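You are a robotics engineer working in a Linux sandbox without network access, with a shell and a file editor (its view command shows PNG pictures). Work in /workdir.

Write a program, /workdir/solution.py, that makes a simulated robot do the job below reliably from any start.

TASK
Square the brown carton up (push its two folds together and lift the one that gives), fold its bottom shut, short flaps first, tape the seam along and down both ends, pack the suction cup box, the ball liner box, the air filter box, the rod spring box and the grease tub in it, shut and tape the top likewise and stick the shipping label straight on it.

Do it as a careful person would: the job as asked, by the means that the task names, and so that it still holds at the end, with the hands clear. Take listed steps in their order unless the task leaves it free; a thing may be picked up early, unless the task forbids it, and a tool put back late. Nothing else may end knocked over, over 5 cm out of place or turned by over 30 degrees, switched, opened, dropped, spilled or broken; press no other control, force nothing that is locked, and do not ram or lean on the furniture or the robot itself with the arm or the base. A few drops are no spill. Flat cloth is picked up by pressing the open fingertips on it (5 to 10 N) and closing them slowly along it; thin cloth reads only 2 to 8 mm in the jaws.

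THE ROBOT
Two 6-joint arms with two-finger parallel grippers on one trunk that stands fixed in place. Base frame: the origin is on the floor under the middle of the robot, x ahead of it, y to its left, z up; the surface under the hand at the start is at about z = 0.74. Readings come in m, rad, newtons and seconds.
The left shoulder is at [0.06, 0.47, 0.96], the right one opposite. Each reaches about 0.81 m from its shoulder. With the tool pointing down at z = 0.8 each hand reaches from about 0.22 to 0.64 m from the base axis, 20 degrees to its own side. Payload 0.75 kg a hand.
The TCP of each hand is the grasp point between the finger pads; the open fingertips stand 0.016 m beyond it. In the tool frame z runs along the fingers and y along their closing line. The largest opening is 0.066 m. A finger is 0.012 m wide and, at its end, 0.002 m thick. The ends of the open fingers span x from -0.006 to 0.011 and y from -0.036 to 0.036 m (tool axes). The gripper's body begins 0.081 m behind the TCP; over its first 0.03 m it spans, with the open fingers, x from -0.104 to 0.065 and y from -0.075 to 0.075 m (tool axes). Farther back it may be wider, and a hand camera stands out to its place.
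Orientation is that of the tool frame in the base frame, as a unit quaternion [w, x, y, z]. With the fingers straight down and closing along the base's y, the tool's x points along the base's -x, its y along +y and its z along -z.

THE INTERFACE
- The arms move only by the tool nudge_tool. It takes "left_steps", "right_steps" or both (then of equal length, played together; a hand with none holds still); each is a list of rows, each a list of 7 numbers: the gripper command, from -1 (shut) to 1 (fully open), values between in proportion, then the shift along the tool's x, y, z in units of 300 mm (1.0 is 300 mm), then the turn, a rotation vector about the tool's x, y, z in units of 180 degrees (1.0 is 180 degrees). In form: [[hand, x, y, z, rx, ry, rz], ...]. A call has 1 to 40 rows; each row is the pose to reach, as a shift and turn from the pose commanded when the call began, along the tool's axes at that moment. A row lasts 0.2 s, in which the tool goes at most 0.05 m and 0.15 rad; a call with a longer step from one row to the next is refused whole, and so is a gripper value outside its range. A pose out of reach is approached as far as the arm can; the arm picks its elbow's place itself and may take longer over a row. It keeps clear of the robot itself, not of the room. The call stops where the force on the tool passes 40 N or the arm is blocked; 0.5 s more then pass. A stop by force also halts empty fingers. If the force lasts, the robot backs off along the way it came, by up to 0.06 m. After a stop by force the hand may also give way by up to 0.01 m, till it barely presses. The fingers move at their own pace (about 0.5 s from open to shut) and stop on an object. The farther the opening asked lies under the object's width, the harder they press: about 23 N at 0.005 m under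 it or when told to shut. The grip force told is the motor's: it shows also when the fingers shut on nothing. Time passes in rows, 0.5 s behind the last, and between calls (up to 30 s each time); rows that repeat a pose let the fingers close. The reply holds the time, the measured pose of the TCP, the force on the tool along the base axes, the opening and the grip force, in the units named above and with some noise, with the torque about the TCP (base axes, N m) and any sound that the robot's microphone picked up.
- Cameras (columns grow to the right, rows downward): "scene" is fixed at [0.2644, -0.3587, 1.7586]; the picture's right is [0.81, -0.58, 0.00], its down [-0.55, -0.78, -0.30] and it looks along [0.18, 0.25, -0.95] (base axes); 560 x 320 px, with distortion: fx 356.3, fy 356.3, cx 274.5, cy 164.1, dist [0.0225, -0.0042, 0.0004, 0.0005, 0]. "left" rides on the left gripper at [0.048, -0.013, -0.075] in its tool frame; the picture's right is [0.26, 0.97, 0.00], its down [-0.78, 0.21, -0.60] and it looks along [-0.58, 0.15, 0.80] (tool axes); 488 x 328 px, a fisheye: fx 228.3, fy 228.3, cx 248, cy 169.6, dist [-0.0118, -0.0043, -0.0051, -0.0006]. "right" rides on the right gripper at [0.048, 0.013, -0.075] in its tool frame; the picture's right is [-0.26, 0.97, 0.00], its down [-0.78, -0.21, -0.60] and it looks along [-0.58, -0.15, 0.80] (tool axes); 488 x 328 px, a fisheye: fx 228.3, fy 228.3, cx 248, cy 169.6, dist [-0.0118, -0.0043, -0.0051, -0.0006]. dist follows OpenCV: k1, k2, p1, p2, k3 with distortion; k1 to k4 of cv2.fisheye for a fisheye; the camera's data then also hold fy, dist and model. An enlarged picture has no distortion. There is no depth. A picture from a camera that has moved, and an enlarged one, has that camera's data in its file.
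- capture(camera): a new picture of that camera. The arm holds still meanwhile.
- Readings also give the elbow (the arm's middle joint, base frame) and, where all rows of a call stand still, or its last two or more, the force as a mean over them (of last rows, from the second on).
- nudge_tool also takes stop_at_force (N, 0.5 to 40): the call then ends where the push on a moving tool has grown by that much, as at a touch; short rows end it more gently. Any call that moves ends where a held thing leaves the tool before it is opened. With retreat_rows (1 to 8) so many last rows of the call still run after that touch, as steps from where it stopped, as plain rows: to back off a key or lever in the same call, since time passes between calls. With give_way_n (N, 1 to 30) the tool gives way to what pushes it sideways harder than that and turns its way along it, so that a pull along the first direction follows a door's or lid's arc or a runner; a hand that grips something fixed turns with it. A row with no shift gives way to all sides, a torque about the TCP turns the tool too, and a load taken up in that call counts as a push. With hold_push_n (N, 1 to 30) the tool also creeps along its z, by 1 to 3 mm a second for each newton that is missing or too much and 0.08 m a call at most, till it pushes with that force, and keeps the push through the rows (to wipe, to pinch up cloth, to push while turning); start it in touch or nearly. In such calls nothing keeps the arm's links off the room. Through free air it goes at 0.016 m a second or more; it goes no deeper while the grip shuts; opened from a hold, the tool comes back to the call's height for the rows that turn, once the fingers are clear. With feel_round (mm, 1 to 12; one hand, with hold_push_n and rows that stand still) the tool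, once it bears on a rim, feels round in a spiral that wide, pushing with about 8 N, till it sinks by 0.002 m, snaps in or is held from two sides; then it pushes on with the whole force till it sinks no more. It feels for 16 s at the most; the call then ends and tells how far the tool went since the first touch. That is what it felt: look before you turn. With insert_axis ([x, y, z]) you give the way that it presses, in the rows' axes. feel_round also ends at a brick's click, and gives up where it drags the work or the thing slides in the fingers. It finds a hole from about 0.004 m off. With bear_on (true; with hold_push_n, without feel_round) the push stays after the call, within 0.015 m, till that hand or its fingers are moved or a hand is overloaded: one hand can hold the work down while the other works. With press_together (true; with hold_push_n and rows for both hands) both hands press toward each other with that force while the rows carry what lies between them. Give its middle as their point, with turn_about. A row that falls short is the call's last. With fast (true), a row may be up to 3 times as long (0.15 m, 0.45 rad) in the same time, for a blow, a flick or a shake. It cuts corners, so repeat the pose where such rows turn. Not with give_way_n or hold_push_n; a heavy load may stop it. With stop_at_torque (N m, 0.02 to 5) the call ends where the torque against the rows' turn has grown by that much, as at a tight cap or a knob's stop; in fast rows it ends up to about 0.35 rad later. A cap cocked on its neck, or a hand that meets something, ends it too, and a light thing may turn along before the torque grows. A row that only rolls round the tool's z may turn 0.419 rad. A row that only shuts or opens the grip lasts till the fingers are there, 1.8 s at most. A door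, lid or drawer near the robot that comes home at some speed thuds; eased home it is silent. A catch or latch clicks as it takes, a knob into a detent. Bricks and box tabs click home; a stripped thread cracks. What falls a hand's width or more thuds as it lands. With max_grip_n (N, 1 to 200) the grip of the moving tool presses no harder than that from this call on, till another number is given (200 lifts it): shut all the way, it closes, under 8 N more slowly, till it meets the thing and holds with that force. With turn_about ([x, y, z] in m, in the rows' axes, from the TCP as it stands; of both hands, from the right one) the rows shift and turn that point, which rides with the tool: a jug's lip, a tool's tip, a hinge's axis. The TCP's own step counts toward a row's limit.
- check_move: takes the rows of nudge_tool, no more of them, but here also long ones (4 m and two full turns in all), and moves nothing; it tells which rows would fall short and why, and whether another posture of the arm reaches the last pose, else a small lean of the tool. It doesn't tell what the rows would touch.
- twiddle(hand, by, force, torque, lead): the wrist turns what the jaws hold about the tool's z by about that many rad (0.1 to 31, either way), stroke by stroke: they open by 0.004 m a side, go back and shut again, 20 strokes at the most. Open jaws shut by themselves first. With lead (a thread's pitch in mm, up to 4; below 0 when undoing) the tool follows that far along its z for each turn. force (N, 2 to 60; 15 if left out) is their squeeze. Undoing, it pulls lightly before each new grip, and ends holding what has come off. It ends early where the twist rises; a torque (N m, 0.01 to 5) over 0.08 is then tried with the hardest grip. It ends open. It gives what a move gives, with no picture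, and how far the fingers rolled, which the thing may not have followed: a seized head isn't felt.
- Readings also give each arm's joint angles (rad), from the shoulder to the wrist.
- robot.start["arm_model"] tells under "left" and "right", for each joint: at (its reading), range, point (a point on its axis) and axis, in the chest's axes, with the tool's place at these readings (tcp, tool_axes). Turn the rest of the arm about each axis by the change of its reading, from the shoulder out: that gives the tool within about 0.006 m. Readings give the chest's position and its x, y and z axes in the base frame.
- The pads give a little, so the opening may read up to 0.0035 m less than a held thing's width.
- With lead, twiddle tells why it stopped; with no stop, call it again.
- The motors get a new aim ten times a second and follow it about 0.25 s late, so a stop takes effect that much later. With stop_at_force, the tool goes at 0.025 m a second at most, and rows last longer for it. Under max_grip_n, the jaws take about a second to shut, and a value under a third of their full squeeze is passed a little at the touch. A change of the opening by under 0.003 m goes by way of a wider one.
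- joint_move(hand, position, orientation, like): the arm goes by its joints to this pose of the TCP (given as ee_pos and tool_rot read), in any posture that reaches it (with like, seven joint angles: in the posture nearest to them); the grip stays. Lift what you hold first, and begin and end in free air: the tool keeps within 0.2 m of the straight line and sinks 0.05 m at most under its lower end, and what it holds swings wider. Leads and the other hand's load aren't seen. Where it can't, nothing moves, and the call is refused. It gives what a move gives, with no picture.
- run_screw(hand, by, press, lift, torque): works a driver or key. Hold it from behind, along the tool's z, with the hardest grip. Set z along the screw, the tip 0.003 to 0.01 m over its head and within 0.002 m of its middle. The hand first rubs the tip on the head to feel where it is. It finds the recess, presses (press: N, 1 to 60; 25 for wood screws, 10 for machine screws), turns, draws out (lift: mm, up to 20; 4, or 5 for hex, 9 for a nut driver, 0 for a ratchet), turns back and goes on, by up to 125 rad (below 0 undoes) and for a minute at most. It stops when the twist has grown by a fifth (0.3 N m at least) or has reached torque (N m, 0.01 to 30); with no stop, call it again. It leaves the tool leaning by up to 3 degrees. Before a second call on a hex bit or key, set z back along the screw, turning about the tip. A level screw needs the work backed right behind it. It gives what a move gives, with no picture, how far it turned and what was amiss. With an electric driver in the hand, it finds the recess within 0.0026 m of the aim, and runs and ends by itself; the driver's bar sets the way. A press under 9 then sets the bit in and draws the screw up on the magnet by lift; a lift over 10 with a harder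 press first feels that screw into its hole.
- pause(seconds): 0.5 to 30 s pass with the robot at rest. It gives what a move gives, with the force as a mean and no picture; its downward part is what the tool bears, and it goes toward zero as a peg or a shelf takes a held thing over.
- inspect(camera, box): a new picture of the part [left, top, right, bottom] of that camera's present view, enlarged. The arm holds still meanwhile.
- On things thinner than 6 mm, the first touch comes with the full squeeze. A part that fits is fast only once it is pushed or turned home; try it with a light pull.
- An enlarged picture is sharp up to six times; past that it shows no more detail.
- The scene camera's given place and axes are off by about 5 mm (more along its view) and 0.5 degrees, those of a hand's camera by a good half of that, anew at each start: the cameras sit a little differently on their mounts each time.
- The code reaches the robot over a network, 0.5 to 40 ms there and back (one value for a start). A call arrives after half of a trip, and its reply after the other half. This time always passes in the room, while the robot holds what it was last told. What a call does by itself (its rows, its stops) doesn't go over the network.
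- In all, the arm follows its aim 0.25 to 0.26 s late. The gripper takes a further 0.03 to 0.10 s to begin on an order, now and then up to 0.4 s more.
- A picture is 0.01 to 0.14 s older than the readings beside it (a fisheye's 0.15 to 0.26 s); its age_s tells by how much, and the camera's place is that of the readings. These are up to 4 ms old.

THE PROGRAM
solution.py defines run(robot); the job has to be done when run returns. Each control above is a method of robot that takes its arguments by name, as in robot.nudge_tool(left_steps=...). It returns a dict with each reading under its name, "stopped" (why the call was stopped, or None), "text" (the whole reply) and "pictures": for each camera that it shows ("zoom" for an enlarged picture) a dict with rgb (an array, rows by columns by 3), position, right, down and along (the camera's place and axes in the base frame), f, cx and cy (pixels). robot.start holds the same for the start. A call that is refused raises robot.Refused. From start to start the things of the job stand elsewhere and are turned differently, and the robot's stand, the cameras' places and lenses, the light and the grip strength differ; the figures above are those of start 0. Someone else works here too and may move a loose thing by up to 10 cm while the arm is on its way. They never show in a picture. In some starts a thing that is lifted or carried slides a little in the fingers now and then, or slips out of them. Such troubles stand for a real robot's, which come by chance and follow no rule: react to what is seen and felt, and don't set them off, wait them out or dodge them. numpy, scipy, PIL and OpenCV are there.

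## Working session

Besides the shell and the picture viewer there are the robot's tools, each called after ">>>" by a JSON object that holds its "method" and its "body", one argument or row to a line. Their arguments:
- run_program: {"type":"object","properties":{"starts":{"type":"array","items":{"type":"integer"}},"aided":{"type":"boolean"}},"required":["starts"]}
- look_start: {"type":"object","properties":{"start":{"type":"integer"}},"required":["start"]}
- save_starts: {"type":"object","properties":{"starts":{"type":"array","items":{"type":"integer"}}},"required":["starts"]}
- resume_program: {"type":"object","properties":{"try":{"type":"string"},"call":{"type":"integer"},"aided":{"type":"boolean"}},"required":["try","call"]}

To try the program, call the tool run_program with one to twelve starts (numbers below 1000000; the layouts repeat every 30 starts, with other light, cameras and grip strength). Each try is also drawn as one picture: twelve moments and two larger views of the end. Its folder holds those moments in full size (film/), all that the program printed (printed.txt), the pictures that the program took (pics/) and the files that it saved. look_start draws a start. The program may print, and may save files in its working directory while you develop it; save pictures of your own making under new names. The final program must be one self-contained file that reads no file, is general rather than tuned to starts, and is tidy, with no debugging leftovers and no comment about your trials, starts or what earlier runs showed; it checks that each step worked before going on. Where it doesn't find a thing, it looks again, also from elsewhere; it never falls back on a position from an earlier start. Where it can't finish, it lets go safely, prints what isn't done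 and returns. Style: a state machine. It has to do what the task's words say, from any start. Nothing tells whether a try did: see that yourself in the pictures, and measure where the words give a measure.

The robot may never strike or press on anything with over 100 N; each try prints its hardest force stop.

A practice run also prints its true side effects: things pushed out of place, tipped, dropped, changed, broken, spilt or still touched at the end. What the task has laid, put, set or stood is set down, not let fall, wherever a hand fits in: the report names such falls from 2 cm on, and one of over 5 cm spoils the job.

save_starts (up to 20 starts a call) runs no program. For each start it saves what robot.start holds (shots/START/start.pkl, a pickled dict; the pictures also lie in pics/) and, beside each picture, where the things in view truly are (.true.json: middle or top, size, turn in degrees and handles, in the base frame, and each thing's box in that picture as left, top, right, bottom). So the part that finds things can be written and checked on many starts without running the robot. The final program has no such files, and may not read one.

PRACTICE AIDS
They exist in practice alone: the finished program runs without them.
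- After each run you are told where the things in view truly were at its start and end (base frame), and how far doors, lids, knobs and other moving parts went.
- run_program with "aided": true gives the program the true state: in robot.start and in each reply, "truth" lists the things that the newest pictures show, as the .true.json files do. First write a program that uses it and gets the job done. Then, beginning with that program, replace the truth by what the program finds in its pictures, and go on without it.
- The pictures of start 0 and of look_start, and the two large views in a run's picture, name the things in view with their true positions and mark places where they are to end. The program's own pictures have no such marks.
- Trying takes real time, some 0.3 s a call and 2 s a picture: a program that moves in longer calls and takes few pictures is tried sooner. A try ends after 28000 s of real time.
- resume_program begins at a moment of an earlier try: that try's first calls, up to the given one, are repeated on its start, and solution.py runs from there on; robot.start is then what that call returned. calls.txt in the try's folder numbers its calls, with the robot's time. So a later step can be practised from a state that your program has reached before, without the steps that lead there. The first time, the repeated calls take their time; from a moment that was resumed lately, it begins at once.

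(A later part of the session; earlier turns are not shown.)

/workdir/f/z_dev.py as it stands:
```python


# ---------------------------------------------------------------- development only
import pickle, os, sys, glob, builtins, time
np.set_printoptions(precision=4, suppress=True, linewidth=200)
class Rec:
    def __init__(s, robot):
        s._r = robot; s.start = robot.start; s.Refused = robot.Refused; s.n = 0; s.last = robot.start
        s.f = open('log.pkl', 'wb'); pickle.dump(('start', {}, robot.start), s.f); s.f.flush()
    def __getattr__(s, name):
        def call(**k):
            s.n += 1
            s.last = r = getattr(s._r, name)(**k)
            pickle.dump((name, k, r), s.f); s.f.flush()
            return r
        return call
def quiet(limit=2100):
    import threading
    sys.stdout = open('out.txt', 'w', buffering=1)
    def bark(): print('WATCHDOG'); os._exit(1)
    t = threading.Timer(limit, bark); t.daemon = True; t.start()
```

```bash
cd /workdir; wc -l f/*.py; cat dev/b.sh; cat f/a_geometry.py f/b_arms.py
```

```text
   141 f/a_geometry.py
   298 f/b_arms.py
   123 f/c_things.py
   399 f/d_vision.py
   348 f/e_moves.py
   328 f/f_bench.py
   408 f/g_job.py
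    21 f/z_dev.py
  2066 total
#!/bin/bash
# build the development solution.py from f/ plus the given files
cd /workdir; cat f/[a-y]_*.py f/z_dev.py "$@" > solution.py; python3 -m py_compile solution.py && echo built
"""Square up a flat carton, fold and tape its bottom, pack it, shut and tape its top, and label it.

Lengths are in metres and angles in degrees (joint angles in radians), all in the robot's base frame.
A pose is (position, axes); a key is a pose that may carry a grip opening as its third member.
"""
import itertools
import math
from collections import Counter, namedtuple

import cv2
import numpy as np
from scipy.optimize import least_squares
from scipy.spatial.transform import Rotation


class Trouble(Exception):
    """A step could not be carried out as planned."""


# ---------------------------------------------------------------- geometry

def V(*values):
    return np.array(values, float)


AHEAD, LEFT, UP = np.eye(3)
FLAT = V(1, 1, 0)
TABLE = 0.74


def norm(v):
    return math.sqrt(v @ v)


def unit(v):
    return v / norm(v)


def cosd(angle):
    return math.cos(math.radians(angle))


def sind(angle):
    return math.sin(math.radians(angle))


def cross(a, b):
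    return V(a[1] * b[2] - a[2] * b[1], a[2] * b[0] - a[0] * b[2], a[0] * b[1] - a[1] * b[0])


def rmat(vector):
    return cv2.Rodrigues(np.asarray(vector, float))[0]


def rvec(R):
    return Rotation.from_matrix(R).as_rotvec()


def rot(axis, angle):
    return rmat(unit(axis) * math.radians(angle))


def rotz(angle):
    return rot(UP, angle)


def heading(angle):
    return V(cosd(angle), sind(angle), 0)


def bearing(v):
    return math.degrees(math.atan2(v[1], v[0]))


def wrap(angle, period=360):
    return (angle + period / 2) % period - period / 2


def frame(z, x):
    """Axes with the given z, and with x as near to the given direction as it can be."""
    y = unit(cross(z, x))
    return np.column_stack([cross(y, unit(z)), y, unit(z)])


def leaning(toward, angle, x):
    """Axes of a tool that points down while its body leans toward a level direction."""
    return frame(-UP * cosd(angle) - unit(toward) * sind(angle), x)


def raised(key, height):
    return (key[0] + UP * height, *key[1:])


Box = namedtuple('Box', 'centre axes half')
CORNERS = np.array(list(itertools.product((-1., 1.), repeat=3)))


def block(x, y, z, scale=1.0):
    """A box that spans these ranges."""
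    ends = np.array([x, y, z], float) * scale
    return Box(ends.mean(1), np.eye(3), np.abs(ends[:, 1] - ends[:, 0]) / 2)


def placed(boxes, p, R):
    return [Box(p + R @ b.centre, R @ b.axes, b.half) for b in boxes]


def corners(box):
    return box.centre + (CORNERS * box.half) @ box.axes.T


def skin(box, step):
    """Points all over the faces of a box."""
    grid = np.stack(np.meshgrid(*[np.linspace(-h, h, int(2 * h / step) + 2) for h in box.half], indexing='ij'), -1)
    outer = np.ones(grid.shape[:3], bool)
    outer[1:-1, 1:-1, 1:-1] = False
    return box.centre + grid[outer] @ box.axes.T


class Solids:
    """Boxes against which many points or lines of sight are tested at once."""

    def __init__(self, boxes):
        self.centre, self.axes, self.half = (np.array(part) for part in zip(*boxes))

    def gap(self, points):
        """The least distance from the points to any box; below zero inside one."""
        middle = points.mean(0)
        spread = np.linalg.norm(points - middle, axis=1).max()
        rough = (np.abs((middle - self.centre)[:, None] @ self.axes)[:, 0] - self.half).max(1)
        near = rough <= max(rough.min(), spread + 0.05)
        out = np.abs((points - self.centre[near, None]) @ self.axes[near]) - self.half[near, None]
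        return float((np.linalg.norm(np.maximum(out, 0), axis=2) + np.minimum(out.max(2), 0)).min())

    def hide(self, points, eye, margin=0.0):
        """For each point, whether a box stands between it and the eye."""
        start = (points - self.centre[:, None]) @ self.axes
        way = (eye - points) @ self.axes + 1e-12
        reach = np.sign(way) * (self.half + margin)[:, None]
        enter, leave = ((-reach - start) / way).max(2), ((reach - start) / way).min(2)
        return ((leave > np.maximum(enter, 0)) & (enter < 1)).any(0)


# ---------------------------------------------------------------- the arms

HANDS = ('left', 'right')
OTHER = {'left': 'right', 'right': 'left'}
OPEN = 0.066
TIP = V(0.0025, 0, 0.016)                               # the fingertips in the tool frame
SAG = V(0, 0.003, 0.003, 0.015, 0.015, 0.03)            # rad that a joint yields to 1 N m
STICK = V(0.003, 0.010, 0.006, 0.0015, 0.0015, 0.004)   # rad that a joint loses to friction
PALM = [block(*spans, scale=0.001) for spans in (
    ((-19, 19), (-75, 75), (-81, -100)), ((19, 62), (-26, 26), (-70, -92)), ((-115, -60), (-25, 25), (-92, -140)),
    ((-60, -19), (-15, 15), (-85, -115)), ((-30, 30), (-32, 32), (-100, -230)))]
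PALM_POINTS = np.vstack([skin(box, step) for box, step in zip(PALM, (0.015, 0.015, 0.018, 0.02, 0.035))])
FINGER_POINTS = np.vstack([[V(x, y, 16 - 61 * s) / 1000 for s in np.linspace(0, 1, 8)
                            for x in np.linspace(-1.5 - 19 * s, 6 + 22 * s, 3) for y in (6 * s, 2 + 22 * s)],
                           skin(block((-20, 29), (6, 24), (-45, -81), 0.001), 0.02)])
LINK_POINTS = 0.036 * np.vstack([np.eye(3), -np.eye(3), CORNERS / math.sqrt(3)])
PLATFORM = block((-0.4, 0.19), (-0.6, 0.6), (0, 0.83))


def tip_at(point, R, opening=None, tip=TIP):
    """The key that puts the fingertips on a point."""
    return (point - R @ tip, R) if opening is None else (point - R @ tip, R, opening)


def hand_points(p, R, opening):
    finger = FINGER_POINTS + LEFT * opening / 2
    return p + np.vstack([PALM_POINTS, finger, finger * V(1, -1, 1)]) @ R.T


class Kinematics:
    """A waist, a shoulder, an elbow and a spherical wrist."""
    JOINTS = [0, 1, 3, 4, 5, 6]

    def __init__(self, model, chest):
        at, points, self.limits = (np.array(model[key])[self.JOINTS] for key in ('at', 'point', 'range'))
        mirror = model['axis'][0][2]
        self.sign = V(mirror, 1, 1, mirror, 1, mirror)
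        self.shoulder = points[1] + chest
        self.upper = (rmat(UP * mirror * at[0]) @ rmat(LEFT * at[1])).T @ (points[2] - points[1]) * V(1, 0, 1)
        self.fore, self.hand = norm(points[4] - points[2]), norm(model['tcp'] - points[4])

    def chain(self, q):
        """The tool's pose, a point on each joint's axis, and the axes."""
        q = q * self.sign
        waist = rmat(UP * q[0])
        elbow = self.shoulder + waist @ rmat(LEFT * q[1]) @ self.upper
        fore = waist @ rmat(LEFT * (q[1] + q[2]))
        wrist = elbow + self.fore * fore[:, 2]
        bent = fore @ rmat(UP * q[3]) @ rmat(LEFT * q[4])
        R = bent @ rmat(UP * q[5])
        points = np.array([self.shoulder, self.shoulder, elbow, (elbow + 2 * wrist) / 3, wrist, wrist + 0.105 * R[:, 2]])
        axes = np.array([UP, waist[:, 1], waist[:, 1], fore[:, 2], bent[:, 1], R[:, 2]]) * self.sign[:, None]
        return wrist + self.hand * R[:, 2], R, points, axes

    def pose(self, q):
        return self.chain(q)[:2]

    def postures(self, p, R):
        """The postures with the elbow up that reach a pose: one for each way that the wrist can bend."""
        w = p - self.hand * R[:, 2] - self.shoulder
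        upper, offset = norm(self.upper), math.atan2(self.upper[0], self.upper[2])
        c = (w @ w - upper ** 2 - self.fore ** 2) / (2 * upper * self.fore)
        if abs(c) > 0.975:
            return []
        waist, elbow = math.atan2(w[1], w[0]), math.acos(c) + offset
        lift = math.acos(w[2] / norm(w)) - math.atan2(self.fore * math.sqrt(1 - c * c), upper + self.fore * c) - offset
        M = (rmat(UP * waist) @ rmat(LEFT * (lift + elbow))).T @ R
        bend = math.acos(min(1, max(-1, M[2, 2])))
        found = [self.sign * V(waist, lift, elbow, math.atan2(s * M[1, 2], s * M[0, 2]), s * bend,
                               math.atan2(s * M[2, 1], -s * M[2, 0])) for s in (1, -1)]
        return [q for q in found if self.slack(q) > 0]

    def slack(self, q):
        """How far the posture is from the nearest joint limit."""
        return min((q - self.limits[:, 0]).min(), (self.limits[:, 1] - q).min()) - 0.06

    def ease(self, q):
        """How far the posture is from a limit, a straight elbow or a straight wrist, up to plenty."""
        return min(self.slack(q), q[2] - 0.42, abs(q[4]) - 0.15, 0.5)

    def nearest(self, p, R, q):
        return min(self.postures(p, R), key=lambda other: np.abs(other - q).sum(), default=None)

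    def gravity(self, q):
        p, R, points, axes = self.chain(q)
        masses = ((0.8, 0.3 * points[1] + 0.7 * points[2]), (0.33, 0.45 * points[2] + 0.55 * points[3]),
                  (0.4, (points[3] + points[4]) / 2), (0.1, (points[4] + points[5]) / 2),
                  (0.55, p - R @ V(0.008, 0, 0.115)))
        torque = np.zeros(6)
        for n, (mass, centre) in enumerate(masses, 2):
            lever = centre - points[:n]
            torque[:n] += 9.81 * mass * (lever[:, 0] * axes[:n, 1] - lever[:, 1] * axes[:n, 0])
        return torque


class Arm:
    """One arm: its readings, the errors of its joints, and what it was last told."""

    def __init__(self, name, start):
        self.name = name
        self.kin = Kinematics(start['arm_model'][name], V(*start['chest position']))
        self.offsets = np.zeros(6)      # true joint angles less the readings
        self.load = []                  # boxes that it carries, in the tool frame
        self.read(start)
        self.give_up_aim(sagging=True)
        self.opening = self.width

    def read(self, reply):
        name = self.name
        self.read_pose = V(*reply[name + '_ee_pos']), Rotation.from_quat(np.roll(reply[name + '_tool_rot'], -1)).as_matrix()
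        self.angles = V(*reply[name + '_joint angles'])[Kinematics.JOINTS]
        self.width, self.force = reply[name + '_grip_width'], V(*reply[name + '_force'])

    def give_up_aim(self, sagging=False):
        """Take the present posture as the aim, as the robot does when a move ends early."""
        self.stick, self.trim = np.zeros(6), np.zeros(6)
        self.aim = self.angles + self.offsets
        self.told = self.command(self.aim) if sagging else self.read_pose

    def command(self, q):
        """The pose to ask for, so that the soft joints come to rest in the true posture q."""
        q = q - self.offsets
        return self.kin.pose(q - SAG * self.kin.gravity(q) + self.stick + self.trim)

    @property
    def pose(self):
        (p, R), (p0, R0), (p1, R1) = self.read_pose, self.kin.pose(self.angles), self.kin.pose(self.angles + self.offsets)
        return p + p1 - p0, R1 @ R0.T @ R

    @property
    def goal(self):
        return self.kin.pose(self.aim)

    @property
    def tip(self):
        p, R = self.pose
        return p + R @ TIP

    @property
    def lag(self):
        """How far the tool is held off its goal."""
        return self.pose[0] - self.goal[0]

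    def points(self, q, opening=None):
        """Points on the hand, the forearm and the load in a posture."""
        p, R, joints, _ = self.kin.chain(q)
        parts = [hand_points(p, R, self.opening if opening is None else opening)]
        parts += [joints[2] + (joints[4] - joints[2]) * share + LINK_POINTS for share in np.linspace(0, 1, 6)]
        return np.vstack(parts + [p + skin(box, 0.03) @ R.T for box in self.load])

    def boxes(self, q=None, bare=False):
        p, R, joints, axes = self.kin.chain(self.aim if q is None else q)
        fingers = [block(x, (s * self.width / 2, s * (self.width / 2 + thick)), z) for s in (1, -1)
                   for x, thick, z in (((-0.01, 0.018), 0.012, (-0.015, 0.016)), ((-0.02, 0.029), 0.024, (-0.081, -0.015)))]
        links = [Box((a + b) / 2, frame(b - a, axes[1]), V(width, 0.035, norm(b - a) / 2 + 0.03))
                 for a, b, width in ((joints[1], joints[2], 0.055), (joints[2], joints[4], 0.04))]
        return placed(PALM + fingers + ([] if bare else self.load), p, R) + links

    def follow(self, keys, q, step=0.25):
        """The postures along keys from the posture q on, or None where the arm cannot follow them."""
        way = []
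        for p, R, *_ in keys:
            p0, R0 = self.kin.pose(q)
            turn = rvec(R @ R0.T)
            count = math.ceil(max(norm(p - p0) / 0.2, norm(turn), 1e-6) / step)
            for share in np.arange(1, count + 1) / count:
                last, q = q, self.kin.nearest(p0 + share * (p - p0), rmat(share * turn) @ R0, q)
                if q is None or np.abs(q - last).max() > 1.0:
                    return None
            way.append(q)
        return way


class Arms:
    """Both arms, moved in true coordinates."""

    def __init__(self, robot):
        self.robot = robot
        self.left, self.right = Arm('left', robot.start), Arm('right', robot.start)
        self.shoulders, self.heard = (self.left.kin.shoulder, self.right.kin.shoulder), []

    def __getitem__(self, hand):
        return getattr(self, hand)

    def call(self, hands, control, **arguments):
        """Run a control of the robot; a move that ends early is a Trouble."""
        try:
            reply = getattr(self.robot, control)(**arguments)
        except self.robot.Refused as refusal:
            raise Trouble(f'{control} was refused: {refusal}') from refusal
        self.left.read(reply)
        self.right.read(reply)
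        lines = reply['text'].split('\n')
        self.heard += [sound for line in lines if line.startswith('heard: ') for sound in line[7:].split(', ')]
        short = [line for line in lines if 'out of reach' in line]
        if reply['stopped'] or short:
            for hand in hands:
                self[hand].give_up_aim(sagging=not reply['stopped'])
            raise Trouble(reply['stopped'] or short[0])

    def move(self, speed=0.12, turn=0.6, hold=0, **ways):
        """Move one hand or both through keys along straight lines; they pass their n-th keys together."""
        ways = {hand: [way] if isinstance(way, tuple) else list(way) for hand, way in ways.items()}
        count = max(map(len, ways.values()))
        for hand, way in ways.items():
            keys = [(*self[hand].goal, self[hand].opening)]
            for key in way + way[-1:] * (count - len(way)):
                keys.append((*key, keys[-1][2])[:3])
            ways[hand] = keys
        spans = [max(max(norm(way[n + 1][0] - way[n][0]) / speed, norm(rvec(way[n + 1][1] @ way[n][1].T)) / turn, 1e-3)
                     for way in ways.values()) for n in range(count)]
        times = np.r_[0, np.cumsum(spans)]
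        ticks = math.ceil(times[-1] / 0.2)
        phases = np.interp(np.r_[np.arange(1, ticks + 1) / ticks, np.ones(hold)] * times[-1], times, np.arange(count + 1))
        plans = {hand: self.plan(self[hand], way, phases) for hand, way in ways.items()}
        for first in range(0, len(phases), 40):
            rows = {}
            for hand, plan in plans.items():
                arm, part = self[hand], plan[first:first + 40]
                p0, R0 = arm.told
                rows[hand + '_steps'] = [[min(1.0, 2 * opening / OPEN - 1), *((p - p0) @ R0 / 0.3).tolist(),
                                          *(rvec(R0.T @ R) / math.pi).tolist()] for (p, R), opening, _ in part]
            for hand, plan in plans.items():
                self[hand].opening = plan[first:first + 40][-1][1]
            self.call(plans, 'nudge_tool', **rows)
            for hand, plan in plans.items():
                self[hand].told, _, self[hand].aim = plan[first:first + 40][-1]

    @staticmethod
    def plan(arm, keys, phases):
        """For each row: the pose to ask for, the opening and the true posture."""
        q, rows = arm.aim, []
        for phase in phases:
            n = min(len(keys) - 2, max(0, math.ceil(phase - 1e-9) - 1))
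            (p0, R0, _), (p1, R1, opening), share = keys[n], keys[n + 1], phase - n
            last, q = q, arm.kin.nearest(p0 + share * (p1 - p0), rmat(share * rvec(R1 @ R0.T)) @ R0, q)
            if q is None or np.abs(q - last).max() > 0.9:
                raise Trouble(f'the {arm.name} hand cannot reach {p1.round(3)}')
            arm.stick = np.clip(arm.stick + 2 * (q - last), -STICK, STICK)
            rows.append((arm.command(q), float(opening), q))
        return rows

    def grip(self, hand, opening, rows=4):
        self.move(**{hand: (*self[hand].goal, opening)}, hold=rows - 1)

    def settle(self, *hands):
        """Take out what the hands lag in free air."""
        for arm in map(self.__getitem__, hands):
            arm.trim = arm.trim + arm.aim - arm.angles - arm.offsets
        self.move(**{hand: self[hand].goal for hand in hands}, hold=1)

    def swing(self, hand, posture):
        """Go to a posture along the straight line between the joint angles."""
        arm = self[hand]
        start = arm.aim
        count = math.ceil(np.abs(posture - start).max() / 1.5 + 1e-9)
        for n in range(1, count + 1):
            q = start + (posture - start) * n / count
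            if n < count and abs(q[4]) < 0.25:
                q[4] = math.copysign(0.25, posture[4])
            arm.stick, arm.trim = STICK * np.sign(q - arm.aim), np.zeros(6)
            p, R = arm.command(q)
            self.call([hand], 'joint_move', hand=hand, position=p.tolist(), like=np.insert(q - arm.offsets, 2, 0).tolist(),
                      orientation=np.roll(Rotation.from_matrix(R).as_quat(), 1).tolist())
            arm.told, arm.aim = (p, R), q

    def glide(self, hand, posture):
        """The same at a gentle pace, with the wrist bent as it is."""
        arm = self[hand]
        count = math.ceil(np.abs(posture - arm.aim).max() / 0.12 + 1e-9)
        self.move(**{hand: [arm.kin.pose(q) for q in np.linspace(arm.aim, posture, count + 1)[1:]]}, speed=0.15, turn=0.5)

    def route(self, hand, posture, obstacles):
        """Postures that lead to this one clear of the obstacles and of the other arm."""
        arm = self[hand]
        solids = Solids(obstacles + self[OTHER[hand]].boxes())
        ends = [(q, solids.gap(arm.points(q))) for q in (arm.aim, posture)]

        def clear(q):
            wanted = min([0.03] + [gap - 0.003 + 0.04 * np.abs(q - end).max() for end, gap in ends])
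            return arm.kin.slack(q) > 0 and solids.gap(arm.points(q)) > wanted

        def open_line(a, b):
            return all(map(clear, np.linspace(a, b, int(np.abs(a - b).max() / 0.05) + 2)[1:]))

        lifts = [V(0, -lift, 0, 0, 0, 0) for lift in (0, 0.15, 0.3, 0.5, 0.75, 1.0)]
        starts = [arm.aim + lift for lift in lifts if open_line(arm.aim, arm.aim + lift)]
        goals = [posture + lift for lift in lifts if open_line(posture, posture + lift)]
        ways = sorted(([a, b] for a in starts for b in goals), key=lambda way: -way[0][1] - way[1][1])
        chance = np.random.default_rng(0)
        ways += [[a, (a + b) / 2 + chance.normal(0, V(0.4, 0.4, 0.4, 0.6, 0.5, 0.6)), b] for a, b in ways[:8] * 25]
        for way in ways:
            if all(map(clear, way)) and all(map(open_line, way, way[1:])):
                way = [arm.aim] + way + [posture]
                return [b for a, b in zip(way, way[1:]) if np.abs(a - b).max() > 1e-6]
        raise Trouble(f'there is no free way for the {hand} hand')
```

```bash
cd /workdir; cat f/c_things.py f/e_moves.py
```

```text
# ---------------------------------------------------------------- the things of the job

HALF_LENGTH, HALF_WIDTH, CARD, FLAP = 0.1165, 0.0812, 0.004, 0.08
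SIDES = ('near', 'far', 'left', 'right')
FLAT_HALF = V(0.1955, 0.132, 0.005)
LABEL_HALF, LABEL_Z = V(0.057, 0.038, 0.0), 0.815
FEEDER = block((-0.034, 0.088), (-0.06, 0.06), (TABLE - LABEL_Z, 0))    # in the label's frame
BOARD_SLOPE = 40

# size and slot are in mm; a slot is x, y and turn in the carton, and the tool's two leans there
Good = namedtuple('Good', 'name tint size slot')
GOODS = [Good('suction cup box', 'teal', (55, 55, 40), (-72, 3, 0, 22, 0)),
         Good('ball liner box', 'green', (60, 40, 30), (60, -27, 180, 18, 10)),
         Good('air filter box', 'blue', (62, 42, 40), (-3, 29, 0, -6, 10)),
         Good('rod spring box', 'red', (62, 40, 28), (71, 26, 180, 20, -10)),
         Good('grease tub', 'yellow', (51, 51, 38), (-8, -28, 0, -20, -10))]
TUB = GOODS[-1]


def drum(centre, radius, low, high, taper=1.0):
    """Points round both ends of an upright cylinder or cone."""
    ring = radius * np.array([heading(angle) for angle in range(0, 360, 12)])
    return np.vstack([V(*centre, low) + taper * ring, V(*centre, high) + ring])


def good_box(good, x, y, yaw, floor=TABLE):
    return Box(V(x, y, floor + good.size[2] / 2000), rotz(yaw), V(*good.size) / 2000)


def good_shape(good, box):
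    if good == TUB:
        return drum(box.centre[:2], box.half[0], box.centre[2] - box.half[2], box.centre[2] + box.half[2], 0.86)
    return corners(box)


# The tape gun's frame: from the middle of the roller, x from the handle to the head, z along the roller.
ROLL, ROLLER_RADIUS, GUN_Z = V(-0.1075, 0.061, 0), 0.0123, 0.7725
HANDLE = block((-0.2955, -0.1665), (0.0232, 0.0448), (-0.02, 0.0145))
GUN_BOXES = [HANDLE, block((-0.034, 0.013), (-0.013, 0.028), (-0.03, 0.025)), block((-0.19, -0.02), (0.0, 0.07), (-0.0325, -0.025)),
             *(Box(ROLL, rotz(angle), V(0.053, 0.022, 0.028)) for angle in range(0, 180, 45))]
GUN_LOOKS = [('red', drum(ROLL[:2], 0.0365, 0.0255, 0.026)), ('dark', drum((0, 0), ROLLER_RADIUS, 0.012, 0.024)),
             ('red', corners(Box(HANDLE.centre, HANDLE.axes, HANDLE.half - V(0.001, 0.001, 0.004)))),
             ('tape', drum(ROLL[:2], 0.055, -0.024, 0.0245))]


class Carton(namedtuple('Carton', 'x y yaw skew near far left right crease')):
    """The standing carton. yaw points to its near end; the upper flaps' angles count inward from upright.

    crease is the height of the long flaps' creases: it stands on its lower flaps or on its taped bottom.
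    """
    ON_FLAPS, ON_BOTTOM = 0.922, 0.846

    @property
    def centre(self):
        return V(self.x, self.y, 0)

    @property
    def along(self):
        return heading(self.yaw)

    @property
    def across(self):
        return heading(self.yaw - 90)

    def at(self, along=0.0, across=0.0, up=0.0):
        """A point toward the near end, toward the left side and above the long creases."""
        return self.centre + self.along * along + self.across * across + UP * (self.crease + up)

    def hinge(self, side):
        """The middle of a side's upper crease, the side's outward direction and its half length."""
        ends = heading(self.yaw - 90 + self.skew)
        sign = 1 if side in ('near', 'left') else -1
        if side in ('near', 'far'):
            return self.at(sign * HALF_LENGTH, up=-CARD), sign * cross(UP, ends), HALF_WIDTH
        return self.at() + sign * HALF_WIDTH * ends, sign * self.across, HALF_LENGTH

    def on_flap(self, side, angle, reach, gap=0.0):
        """A point off a flap's middle plane, on its outer side, when the flap stands at this angle."""
        hinge, out, _ = self.hinge(side)
        return hinge + (UP * cosd(angle) - out * sind(angle)) * reach + (out * cosd(angle) + UP * sind(angle)) * gap

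    def flap(self, side):
        angle, (hinge, out, half) = getattr(self, side), self.hinge(side)
        return Box(self.on_flap(side, angle, FLAP / 2), frame(self.on_flap(side, angle, 1) - hinge, cross(UP, out)),
                   V(half - 0.003, CARD / 2, FLAP / 2))

    def wall(self, side):
        hinge, out, half = self.hinge(side)
        height = hinge[2] - TABLE
        return Box(hinge - UP * height / 2, frame(UP, cross(UP, out)), V(half + 0.001, CARD / 2, height / 2))

    def boxes(self):
        return [self.flap(side) for side in SIDES] + [self.wall(side) for side in SIDES]

    def bulk(self):
        """The same with the inside filled."""
        height = self.crease - TABLE
        return self.boxes() + [Box(self.at(up=-height / 2), rotz(self.yaw), V(HALF_LENGTH, HALF_WIDTH, height / 2))]


class Tube(namedtuple('Tube', 'x y yaw angle')):
    """The carton lying on a long side. (x, y) is its left fold, yaw points to the right one, angle is how far it is open."""

    @property
    def fold(self):
        return V(self.x, self.y, TABLE)

    @property
    def along(self):
        return heading(self.yaw)

    @property
    def middle(self):
        return self.fold + self.along * (CARD / 2 + HALF_LENGTH + HALF_WIDTH * cosd(self.angle)) + UP * (
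            CARD / 2 + HALF_WIDTH * sind(self.angle))

    def boxes(self):
        rise, depth = self.along * cosd(self.angle) + UP * sind(self.angle), cross(UP, self.along)
        return [Box(self.middle + sign * away, frame(run, depth), V(reach, CARD / 2, half))
                for away, run, reach, half in ((rise * HALF_WIDTH, self.along, 0.132, HALF_LENGTH),
                                               (self.along * HALF_LENGTH, rise, 0.128, HALF_WIDTH)) for sign in (1, -1)]


# ---------------------------------------------------------------- the hands' work, as lists of strokes

Stroke = namedtuple('Stroke', 'speed ways hold')
POINT = V(0, 0, TIP[2])
OUTSIDE = HALF_LENGTH + CARD / 2
TUBE_SLIDE, TUBE_REST = 0.128, 82       # how far squaring slides the carton, and the angle that it springs back to
SHORT_REST, SPREAD_REST = 68, -63       # where flaps come to rest after being bent right in or right out


def stroke(speed, hold=0, **ways):
    return Stroke(speed, {hand: [way] if isinstance(way, tuple) else way for hand, way in ways.items()}, hold)


def together(speed, pairs, hold=0):
    return stroke(speed, hold, left=[pair[0] for pair in pairs], right=[pair[1] for pair in pairs])


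def keys_of(strokes, hand):
    return [key for part in strokes for key in part.ways.get(hand, [])]


def mix(start, end, share):
    """A carton or tube part of the way from one place to another."""
    return end._replace(x=start.x + share * (end.x - start.x), y=start.y + share * (end.y - start.y),
                        yaw=start.yaw + share * wrap(end.yaw - start.yaw))


def dragging(flat, goal, shoulders):
    """Both hands press on the flat carton and slide it."""
    def both(share, up):
        tube, keys = mix(flat, goal, share), []
        for along, shoulder in zip((0.03, 0.3), shoulders):
            toward = (shoulder - flat.fold - flat.along * along) * FLAT
            R = leaning(toward, np.interp(norm(toward), (0.5, 0.72), (5, 45)), toward)
            keys.append(tip_at(tube.fold + tube.along * along + UP * (0.009 + up), R, 0))
        return keys

    return [together(0.1, [both(0, 0.08), both(0, 0.015)]), together(0.03, [both(0, -0.006)], 1),
            together(0.06, [both(share, -0.006) for share in np.linspace(0.25, 1, 4)], 2),
            together(0.015, [both(1, 0.005)]), together(0.1, [both(1, 0.08)])]


def fold_key(flat, hand, along, up, lean, tip=TIP):
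    toward = flat.along * (1 if hand == 'right' else -1)
    return tip_at(flat.fold + flat.along * along + UP * up, leaning(toward, lean, toward), OPEN, tip)


def beside_folds(flat, up):
    return [fold_key(flat, 'left', -0.012, up, 24), fold_key(flat, 'right', 0.405, up, 10)]


def pushing_folds(flat, floors=(0, 0)):
    """The left hand stops one fold while the right one pushes the other in and up."""
    left, right = floors
    return [stroke(0.03, 1, left=fold_key(flat, 'left', -0.012, left + 0.005, 24), right=fold_key(flat, 'right', 0.405, right + 0.002, 10)),
            stroke(0.02, left=fold_key(flat, 'left', 0.012, left + 0.005, 24)),
            stroke(0.02, 2, right=[fold_key(flat, 'right', along, right + up, 10)
                                   for along, up in ((0.39, 0.002), (0.375, 0.018), (0.34, 0.022))]),
            stroke(0.03, 1, right=fold_key(flat, 'right', 0.34, right + 0.07, 10))]


def raising_walls(flat):
    """The right hand takes the rising fold up and well past square, so that it springs back square."""
    def slide(angle):
        return 0.012 + 0.1 * (cosd(25) - cosd(min(angle, 105)))

    def behind(angle):
        up = np.interp(angle, (20, 60), (0.008, 0.025))
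        return fold_key(flat, 'left', slide(angle) + (up - 0.007) * cosd(angle) / sind(angle), up,
                        np.interp(angle, (25, 70, 105), (24, 33, 58)))

    def corner(angle, overlap, press):
        return fold_key(flat, 'right', slide(angle) - overlap + 0.23 + 0.16 * cosd(angle), 0.004 + 0.16 * sind(angle) - press,
                        np.interp(angle, (30, 60, 100), (10, 0, -32)), V(-0.005, 0, 0))

    p, R, _ = behind(105)
    return [together(0.04, [(behind(angle), corner(angle, np.interp(angle, (40, 60, 100), (0.03, 0.018, 0.012)),
                                                   np.interp(angle, (80, 105), (0, 0.006)))) for angle in (*range(40, 101, 10), 105)], 1),
            stroke(0.06, left=[(p - flat.along * back + UP * up, R) for back, up in ((0.03, 0.015), (0.07, 0.04), (0.14, 0.08))],
                   right=[corner(angle, 0.008, 0.007) for angle in (112, 118, 122)]),
            stroke(0.03, 2, right=[corner(angle, 0.004, 0.007) for angle in (130, 138)]),
            stroke(0.04, right=[corner(angle, 0, -0.002) for angle in range(130, 79, -10)]),
            stroke(0.08, right=corner(80, -0.02, -0.052))]


def opened(flat):
    return Tube(*(flat.fold + flat.along * TUBE_SLIDE)[:2].tolist(), flat.yaw, TUBE_REST)


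def standing(tube, goal):
    """Both hands squeeze the tube by its ends and tip it up, so that its bottom flaps point upward."""
    def both(share, z, tilt, gap):
        along = heading(tube.yaw + share * wrap(goal.yaw + 180 - tube.yaw))
        centre = (tube.middle + share * (goal.centre - tube.middle)) * FLAT + UP * z
        keys = []
        for inward, turn, cone, opening in ((along, tilt, 30, OPEN), (-along, 0.3 * tilt, 42, 0)):
            side = rot(-along, turn) @ UP
            R = frame(inward * cosd(cone) - side * sind(cone), -side)
            keys.append(tip_at(centre - inward * (OUTSIDE + gap), R, opening, POINT))
        return keys

    low, high = tube.middle[2], TABLE + FLAT_HALF[1]
    carry = [both(share, np.interp(share, (0.15, 0.45, 0.8, 1), (low + 0.04, 0.91, 0.91, high + 0.015)),
                  -45 + 90 * (share - 0.15) / 0.85, -0.01) for share in np.linspace(0.15, 1, 7)]
    return [together(0.1, [both(0, low + 0.08, -45, 0.035), both(0, low, -45, 0.025)]), together(0.03, [both(0, low, -45, -0.01)], 1),
            together(0.08, carry), together(0.03, [both(1, high, 45, -0.01)], 1), together(0.04, [both(1, high, 45, 0.025)]),
            together(0.1, [both(1, high + 0.08, 30, 0.04)])]


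def folding_short(carton):
    """Both short flaps are pushed in at once, as far as they go."""
    def both(angle, gap=0.0, up=0.0):
        keys = []
        for side, leans, aside in (('near', (35, 30, 28), 0.12), ('far', (22, 15, 12), 0.22)):
            out = carton.hinge(side)[1]
            z = -(UP + out * math.tan(math.radians(np.interp(angle, (0, 90, 135), leans))) - carton.across * aside)
            reach = np.interp(angle, (0, 90, 140), (0.06, 0.055, 0.06))
            point = carton.on_flap(side, angle, reach, 0.004 + gap) + carton.across * 0.015 + UP * up
            keys.append(tip_at(point, frame(z, -carton.across), 0))
        return keys

    start = min(carton.near, carton.far)
    return [together(0.1, [both(start, 0.02, 0.05), both(start, 0.02)]),
            together(0.05, [both(angle) for angle in np.linspace(start, 145, 11)], 2),
            together(0.05, [both(angle) for angle in (110, 85, 60)]), together(0.1, [both(45, 0.02, 0.05)])]


def pulling(carton, goal):
    """The right hand pinches the right long flap and slides the carton by it."""
    def pinch(share, reach, opening):
        place = mix(carton, goal, share)
        return tip_at(place.on_flap('right', carton.right, reach), leaning(place.across, carton.right, place.along), opening)

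    return [stroke(0.08, right=[pinch(0, 0.12, 0.05), pinch(0, 0.046, 0.05)]), stroke(0.1, 4, right=pinch(0, 0.046, 0)),
            stroke(0.07, 2, right=[pinch(share, 0.048, 0) for share in np.linspace(0, 1, 7)]),
            stroke(0.1, 2, right=pinch(1, 0.048, 0.04)), stroke(0.1, right=pinch(1, 0.125, 0.04))]


def flap_pinch(carton, side, angle, opening, back=0.0, press=0.0):
    """The left hand at the near end of a long flap."""
    hinge, out, _ = carton.hinge(side)
    turn = rot(cross(out, UP), angle)
    return tip_at(hinge - UP * press + turn @ (carton.along * (0.095 + back) + UP * (0.05 + 0.3 * back)),
                  turn @ leaning(carton.along, 66, carton.along), opening)


def flap_press(carton, across, up, opening):
    """The right hand's fingertips on the long flaps."""
    return tip_at(carton.at(-0.03, across, CARD / 2 + up), leaning(carton.along, 0, carton.along), opening)


def folding_left(carton):
    """The right hand holds the short flaps down while the left one folds the left flap over them; the right one takes it over."""
    def fold(angles):
        return [flap_pinch(carton, 'left', angle, 0, press=0.004) for angle in angles]

    t, start = carton.along, carton.left
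    R = rot(t, -20) @ leaning(-t, 28, -carton.across)
    wedge = tip_at(carton.at(0.055, 0.008, -0.012), R, OPEN, TIP + LEFT * math.copysign(0.034, R[:, 1] @ t))
    out = [(wedge[0] + unit(UP * 0.88 - t * 0.47) * away, R) for away in (0.035, 0.12)]
    return [stroke(0.08, left=[raised(flap_pinch(carton, 'left', start, 0.04, 0.07), 0.02), flap_pinch(carton, 'left', start, 0.04, 0.05)],
                   right=[raised(wedge, 0.14), raised(wedge, 0.05)]),
            stroke(0.04, 1, left=flap_pinch(carton, 'left', start, 0.04), right=wedge),
            stroke(0.1, 4, left=flap_pinch(carton, 'left', start, 0)),
            stroke(0.04, 1, left=fold(np.linspace(start, 52, 7))),
            stroke(0.04, left=fold([55]), right=out[0]), stroke(0.12, right=out[1]),
            stroke(0.1, 1, left=fold([60, 70, 78]), right=flap_press(carton, 0.028, 0.09, 0)),
            stroke(0.12, right=flap_press(carton, 0.028, 0.025, 0)), stroke(0.03, 1, right=flap_press(carton, 0.028, 0.003, 0)),
            stroke(0.1, 2, left=flap_pinch(carton, 'left', 78, 0.012)), stroke(0.05, left=flap_pinch(carton, 'left', 78, 0.012, 0.05)),
            stroke(0.03, 1, right=flap_press(carton, 0.028, -0.012, 0))]


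def folding_right(carton):
    """The left hand folds the right flap, and the right hand opens to hold both."""
    start = carton.right
    return [stroke(0.12, left=[flap_pinch(carton, 'left', 40, 0.04, 0.06), flap_pinch(carton, 'right', start, 0.04, 0.06)]),
            stroke(0.05, 1, left=flap_pinch(carton, 'right', start, 0.04)), stroke(0.1, 4, left=flap_pinch(carton, 'right', start, 0)),
            stroke(0.04, 1, left=[flap_pinch(carton, 'right', angle, 0, press=0.004) for angle in np.linspace(start, 76, 9)]),
            stroke(0.05, right=[flap_press(carton, 0.028, 0.012, 0), flap_press(carton, 0.042, 0.05, 0)]),
            stroke(0.1, 2, right=flap_press(carton, 0.042, 0.05, OPEN)),
            stroke(0.04, 1, right=[flap_press(carton, across, up, OPEN)
                                   for across, up in ((0.02, 0.048), (0.016, 0.03), (0.004, 0.015), (0, 0.003))]),
            stroke(0.1, 2, left=flap_pinch(carton, 'right', 78, 0.012)), stroke(0.05, left=flap_pinch(carton, 'right', 78, 0.012, 0.05)),
            stroke(0.03, 1, right=flap_press(carton, 0, -0.018, OPEN)),
            stroke(0.12, left=raised(flap_pinch(carton, 'right', 60, 0.012, 0.09), 0.05))]


def straddling(carton):
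    """The left hand presses both long flaps down at the near end."""
    key = tip_at(carton.at(0.07, 0, CARD / 2), leaning(carton.along, 35, carton.along), OPEN)
    return [stroke(0.1, 1, left=[(key[0] + carton.along * 0.04 + UP * 0.07, *key[1:]), raised(key, 0.018)]),
            stroke(0.03, 1, left=raised(key, -0.022))]


def steadying(carton):
    """The left hand presses on the left flap, out of the gun's way."""
    toward = carton.across * cosd(40) + carton.along * sind(40)
    key = tip_at(carton.at(0, 0.05, CARD / 2), leaning(toward, 55, toward), 0)
    return [stroke(0.1, left=[raised(key, 0.08), raised(key, 0.02)]), stroke(0.03, 1, left=raised(key, -0.025))]


class Seat(namedtuple('Seat', 'droop along across')):
    """How the gun sits in the right hand: it swings about the pads till its handle bears on the hand."""

    def tool(self, p, R):
        """The tool's pose for a pose of the gun."""
        return p + R @ V(self.along, 0.035, self.across), R @ frame(V(sind(self.droop), 0, -cosd(self.droop)), AHEAD)

    def gun(self, p, R):
        offset, turn = self.tool(np.zeros(3), np.eye(3))
        return p - R @ turn.T @ offset, R @ turn.T


PICKED, DROOPED = Seat(10, -0.1875, -0.0035), Seat(45, -0.195, -0.003)


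def fit_seat(picture, tool):
    """The gun's seat in a hand that has this pose, or None."""
    def score(x):
        return gun_match([picture], *Seat(*x).gun(*tool)) - (((x - V(*DROOPED)) / V(60, 0.04, 0.02)) ** 2).sum()

    start = max((V(droop, DROOPED.along + slide, DROOPED.across) for droop in range(20, 71, 2) for slide in (-0.008, 0, 0.008)), key=score)
    best = climb(score, start, V(0.5, 0.001, 0.001))
    return Seat(*best.tolist()) if score(best) > 0.5 else None


def gun_arc(gun, angle, turn):
    """The hand on the handle, when the gun is tipped up on its head by an angle."""
    p, R = PICKED.tool(*gun)
    head = (gun[0] + gun[1] @ V(0.0105, 0.034, 0)) * FLAT + UP * (TABLE + 0.003)
    return head + rot(gun[1][:, 1], angle) @ (p - head), rotz(turn) @ R


def gun_upright(point, travel, lean):
    """The pose of the gun with its roller on a point and its handle leaning the way that it travels."""
    u, v = -travel * sind(lean) - UP * cosd(lean), -travel * cosd(lean) + UP * sind(lean)
    return point, np.column_stack([u, v, cross(u, v)])


def taping(carton, seat):
    """The roller's way: up the far end and onto the top; along the rest of the top; down the near end and off."""
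    def roller(speed, *places):
        return stroke(speed, 1, right=[seat.tool(*gun_upright(carton.at(along, 0, CARD / 2 + up), carton.along, lean))
                                       for along, up, lean in places])

    wall, top = OUTSIDE + ROLLER_RADIUS, ROLLER_RADIUS - 0.008
    steep = 82 if carton.crease == Carton.ON_FLAPS else 72
    return ([roller(0.1, (-0.17, 0.06, 10), (-0.17, 0.02, 18), (-0.16, -0.058, 12)), roller(0.04, (0.035 - wall, -0.058, 12)),
             roller(0.012, (0.035 - wall, -0.04, 18), (0.035 - wall, -0.004, 18), (0.02 - wall, 0.002, 16),
                    (0.004 - OUTSIDE, top, 13), (0.02 - OUTSIDE, top, 12)),
             roller(0.02, (-0.04, top, 12))],
            [roller(0.025, (0.04, top, 28), (OUTSIDE - 0.005, top, 46))],
            [roller(0.04, (OUTSIDE + 0.01, top, 50), (OUTSIDE + 0.04, 0.004, 66), (OUTSIDE + 0.038, -0.003, steep)),
             roller(0.03, (wall - 0.02, -0.003, steep)), roller(0.012, (wall - 0.02, -0.055, steep)),
             roller(0.05, (wall + 0.008, -0.055, steep), (OUTSIDE + 0.035, 0, 70), (OUTSIDE + 0.04, 0.06, 55)),
             roller(0.1, (0, 0.12, 25))])


def turning_over(carton, goal):
    """Both hands squeeze the carton by its ends; the right one turns it half round about the left fingertips."""
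    def both(place, z, turn, gap, cone):
        t = place.along
        side, cone = rot(t, -turn) @ UP, cone * cosd(turn)
        behind = heading(np.interp(place.yaw, (118, 140), (148, 158)))
        return [tip_at(place.centre + t * (OUTSIDE + gap) + UP * z, leaning(behind, 60, -UP), 0),
                tip_at(place.centre - t * (OUTSIDE + gap) + UP * z, frame(t * cosd(cone) - side * sind(cone), side), OPEN)]

    low, high, top = 0.809, 0.855, 0.925
    middle = mix(carton, goal, 0.5)._replace(yaw=118)
    return [together(0.1, [both(carton, high + 0.075, 0, 0.016, 80), both(carton, high, 0, 0.018, 65)]),
            together(0.03, [both(carton, high, 0, -0.012, 65)], 1),
            together(0.06, [both(carton, high + 0.02, 0, -0.012, 65), both(middle._replace(yaw=125), top - 0.03, 0, -0.012, 50),
                            both(middle, top, 10, -0.012, 40)]),
            together(0.08, [both(middle, top, turn, -0.012, 38) for turn in range(20, 181, 10)]),
            together(0.06, [both(mix(middle, goal, 0.5), top - 0.03, 180, -0.012, 40), both(goal, low + 0.03, 180, -0.012, 42)]),
            together(0.03, [both(goal, low - 0.002, 180, -0.012, 42)], 1), together(0.04, [both(goal, low, 180, 0.02, 42)]),
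            together(0.12, [both(goal, low + 0.12, 180, 0.03, 50)])]


def spreading(carton):
    """Both long flaps are bent right out, to let the hand into the carton."""
    def both(angle, reach=0.055, gap=0.0):
        t, m, lean = carton.along, carton.across, np.interp(-angle, (0, 90), (25, 20))
        return [tip_at(carton.on_flap(side, angle, reach, -0.005 - gap) + t * 0.06, R, 0)
                for side, R in (('left', leaning(m + 1.2 * t, lean + 15, t)), ('right', leaning(-m, lean, -m)))]

    start = min(carton.left, carton.right, 0)
    return [together(0.08, [both(start, 0.125, 0.01), both(start, 0.1, 0.022), both(start, gap=0.022)]),
            together(0.045, [both(angle) for angle in np.linspace(start, -135, 10)], 2),
            together(0.05, [both(angle) for angle in (-110, -85, -60, -40)]),
            together(0.1, [[raised(key, 0.08) for key in both(-40)]])]


def gathering(carton):
    """Both long flaps are pushed back past upright."""
    def both(angle, reach=None):
        t, m = carton.along, carton.across
        reach = reach or np.interp(angle, (-80, -50, 0), (0.08, 0.065, 0.055))
        return [tip_at(carton.on_flap('left', angle, reach, 0.004) + t * 0.085,
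                       leaning(0.35 * m + t, np.interp(angle, (-50, 30), (66, 55)), t), 0),
                tip_at(carton.on_flap('right', angle, reach, 0.004) + t * 0.065,
                       leaning(-m, np.interp(angle, (-60, 0), (28, 22)), -m), OPEN)]

    return [together(0.08, [[raised(key, 0.1) for key in both(-85, 0.105)], both(-85, 0.105)]),
            together(0.045, [both(angle) for angle in range(-80, 26, 15)], 2), together(0.05, [both(0), both(-30)]),
            together(0.1, [[raised(key, 0.08) for key in both(-45, 0.07)]])]


Grasp = namedtuple('Grasp', 'turn lean roll')


def good_key(box, grasp):
    """The hand round the upper part of a good, closing across its width."""
    R = box.axes @ rotz(grasp.turn) @ rot(AHEAD, grasp.roll) @ rot(LEFT, grasp.lean) @ np.diag([-1., 1., -1.])
    return box.centre + UP * (box.half[2] - 0.002 - 0.008 * (1 - cosd(grasp.lean))), R


def label_key(point, ahead, opening):
    """The left hand with its fingers one over the other, pointing a little below level."""
    return tip_at(point, frame(ahead * cosd(26) - UP * sind(26), cross(ahead, UP)), opening)


def peeling(label):
    """The left hand pinches the label's free end and draws it off the feeder."""
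    def key(along, up, opening):
        return label_key(label.centre + label.axes[:, 0] * (along - LABEL_HALF[0]) + UP * up, label.axes[:, 0], opening)

    return [stroke(0.12, left=[key(-0.06, 0.09, 0.03), key(-0.04, 0.005, 0.03)]), stroke(0.04, 1, left=key(0.012, 0, 0.03)),
            stroke(0.1, 4, left=key(0.012, 0, 0)), stroke(0.035, left=[key(-0.04, 0.01, 0), key(-0.11, 0.03, 0)]),
            stroke(0.08, left=key(-0.11, 0.15, 0))]


def labelling(carton):
    """The left hand lays the label on the left flap, and the right one dabs it down."""
    def hold(along, up, opening=0):
        return label_key(carton.at(along - 0.009, LABEL_HALF[1], up), -carton.along, opening)

    def dab(along):
        key = tip_at(carton.at(along, LABEL_HALF[1]), leaning(-carton.along, 12, carton.along), 0.04)
        return [stroke(0.08, right=[raised(key, 0.05), raised(key, 0.012)]), stroke(0.03, 2, right=raised(key, -0.009)),
                stroke(0.06, right=raised(key, 0.05))]

    return ([stroke(0.08, left=[hold(0.024, 0.12), hold(0.024, 0.075)]),
             stroke(0.03, 1, left=[hold(0.026, 0.058), hold(0.037, 0.035), hold(0.043, 0.013)])],
            [*dab(-0.042), *dab(-0.008)[:2], stroke(0.1, 2, left=hold(0.043, 0.015, 0.008)), stroke(0.03, left=hold(0.08, 0.026, 0.008)),
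             stroke(0.1, left=hold(0.14, 0.14, 0.008)), dab(-0.008)[2], *dab(0.025), *dab(0.046), *dab(-0.042)])
```

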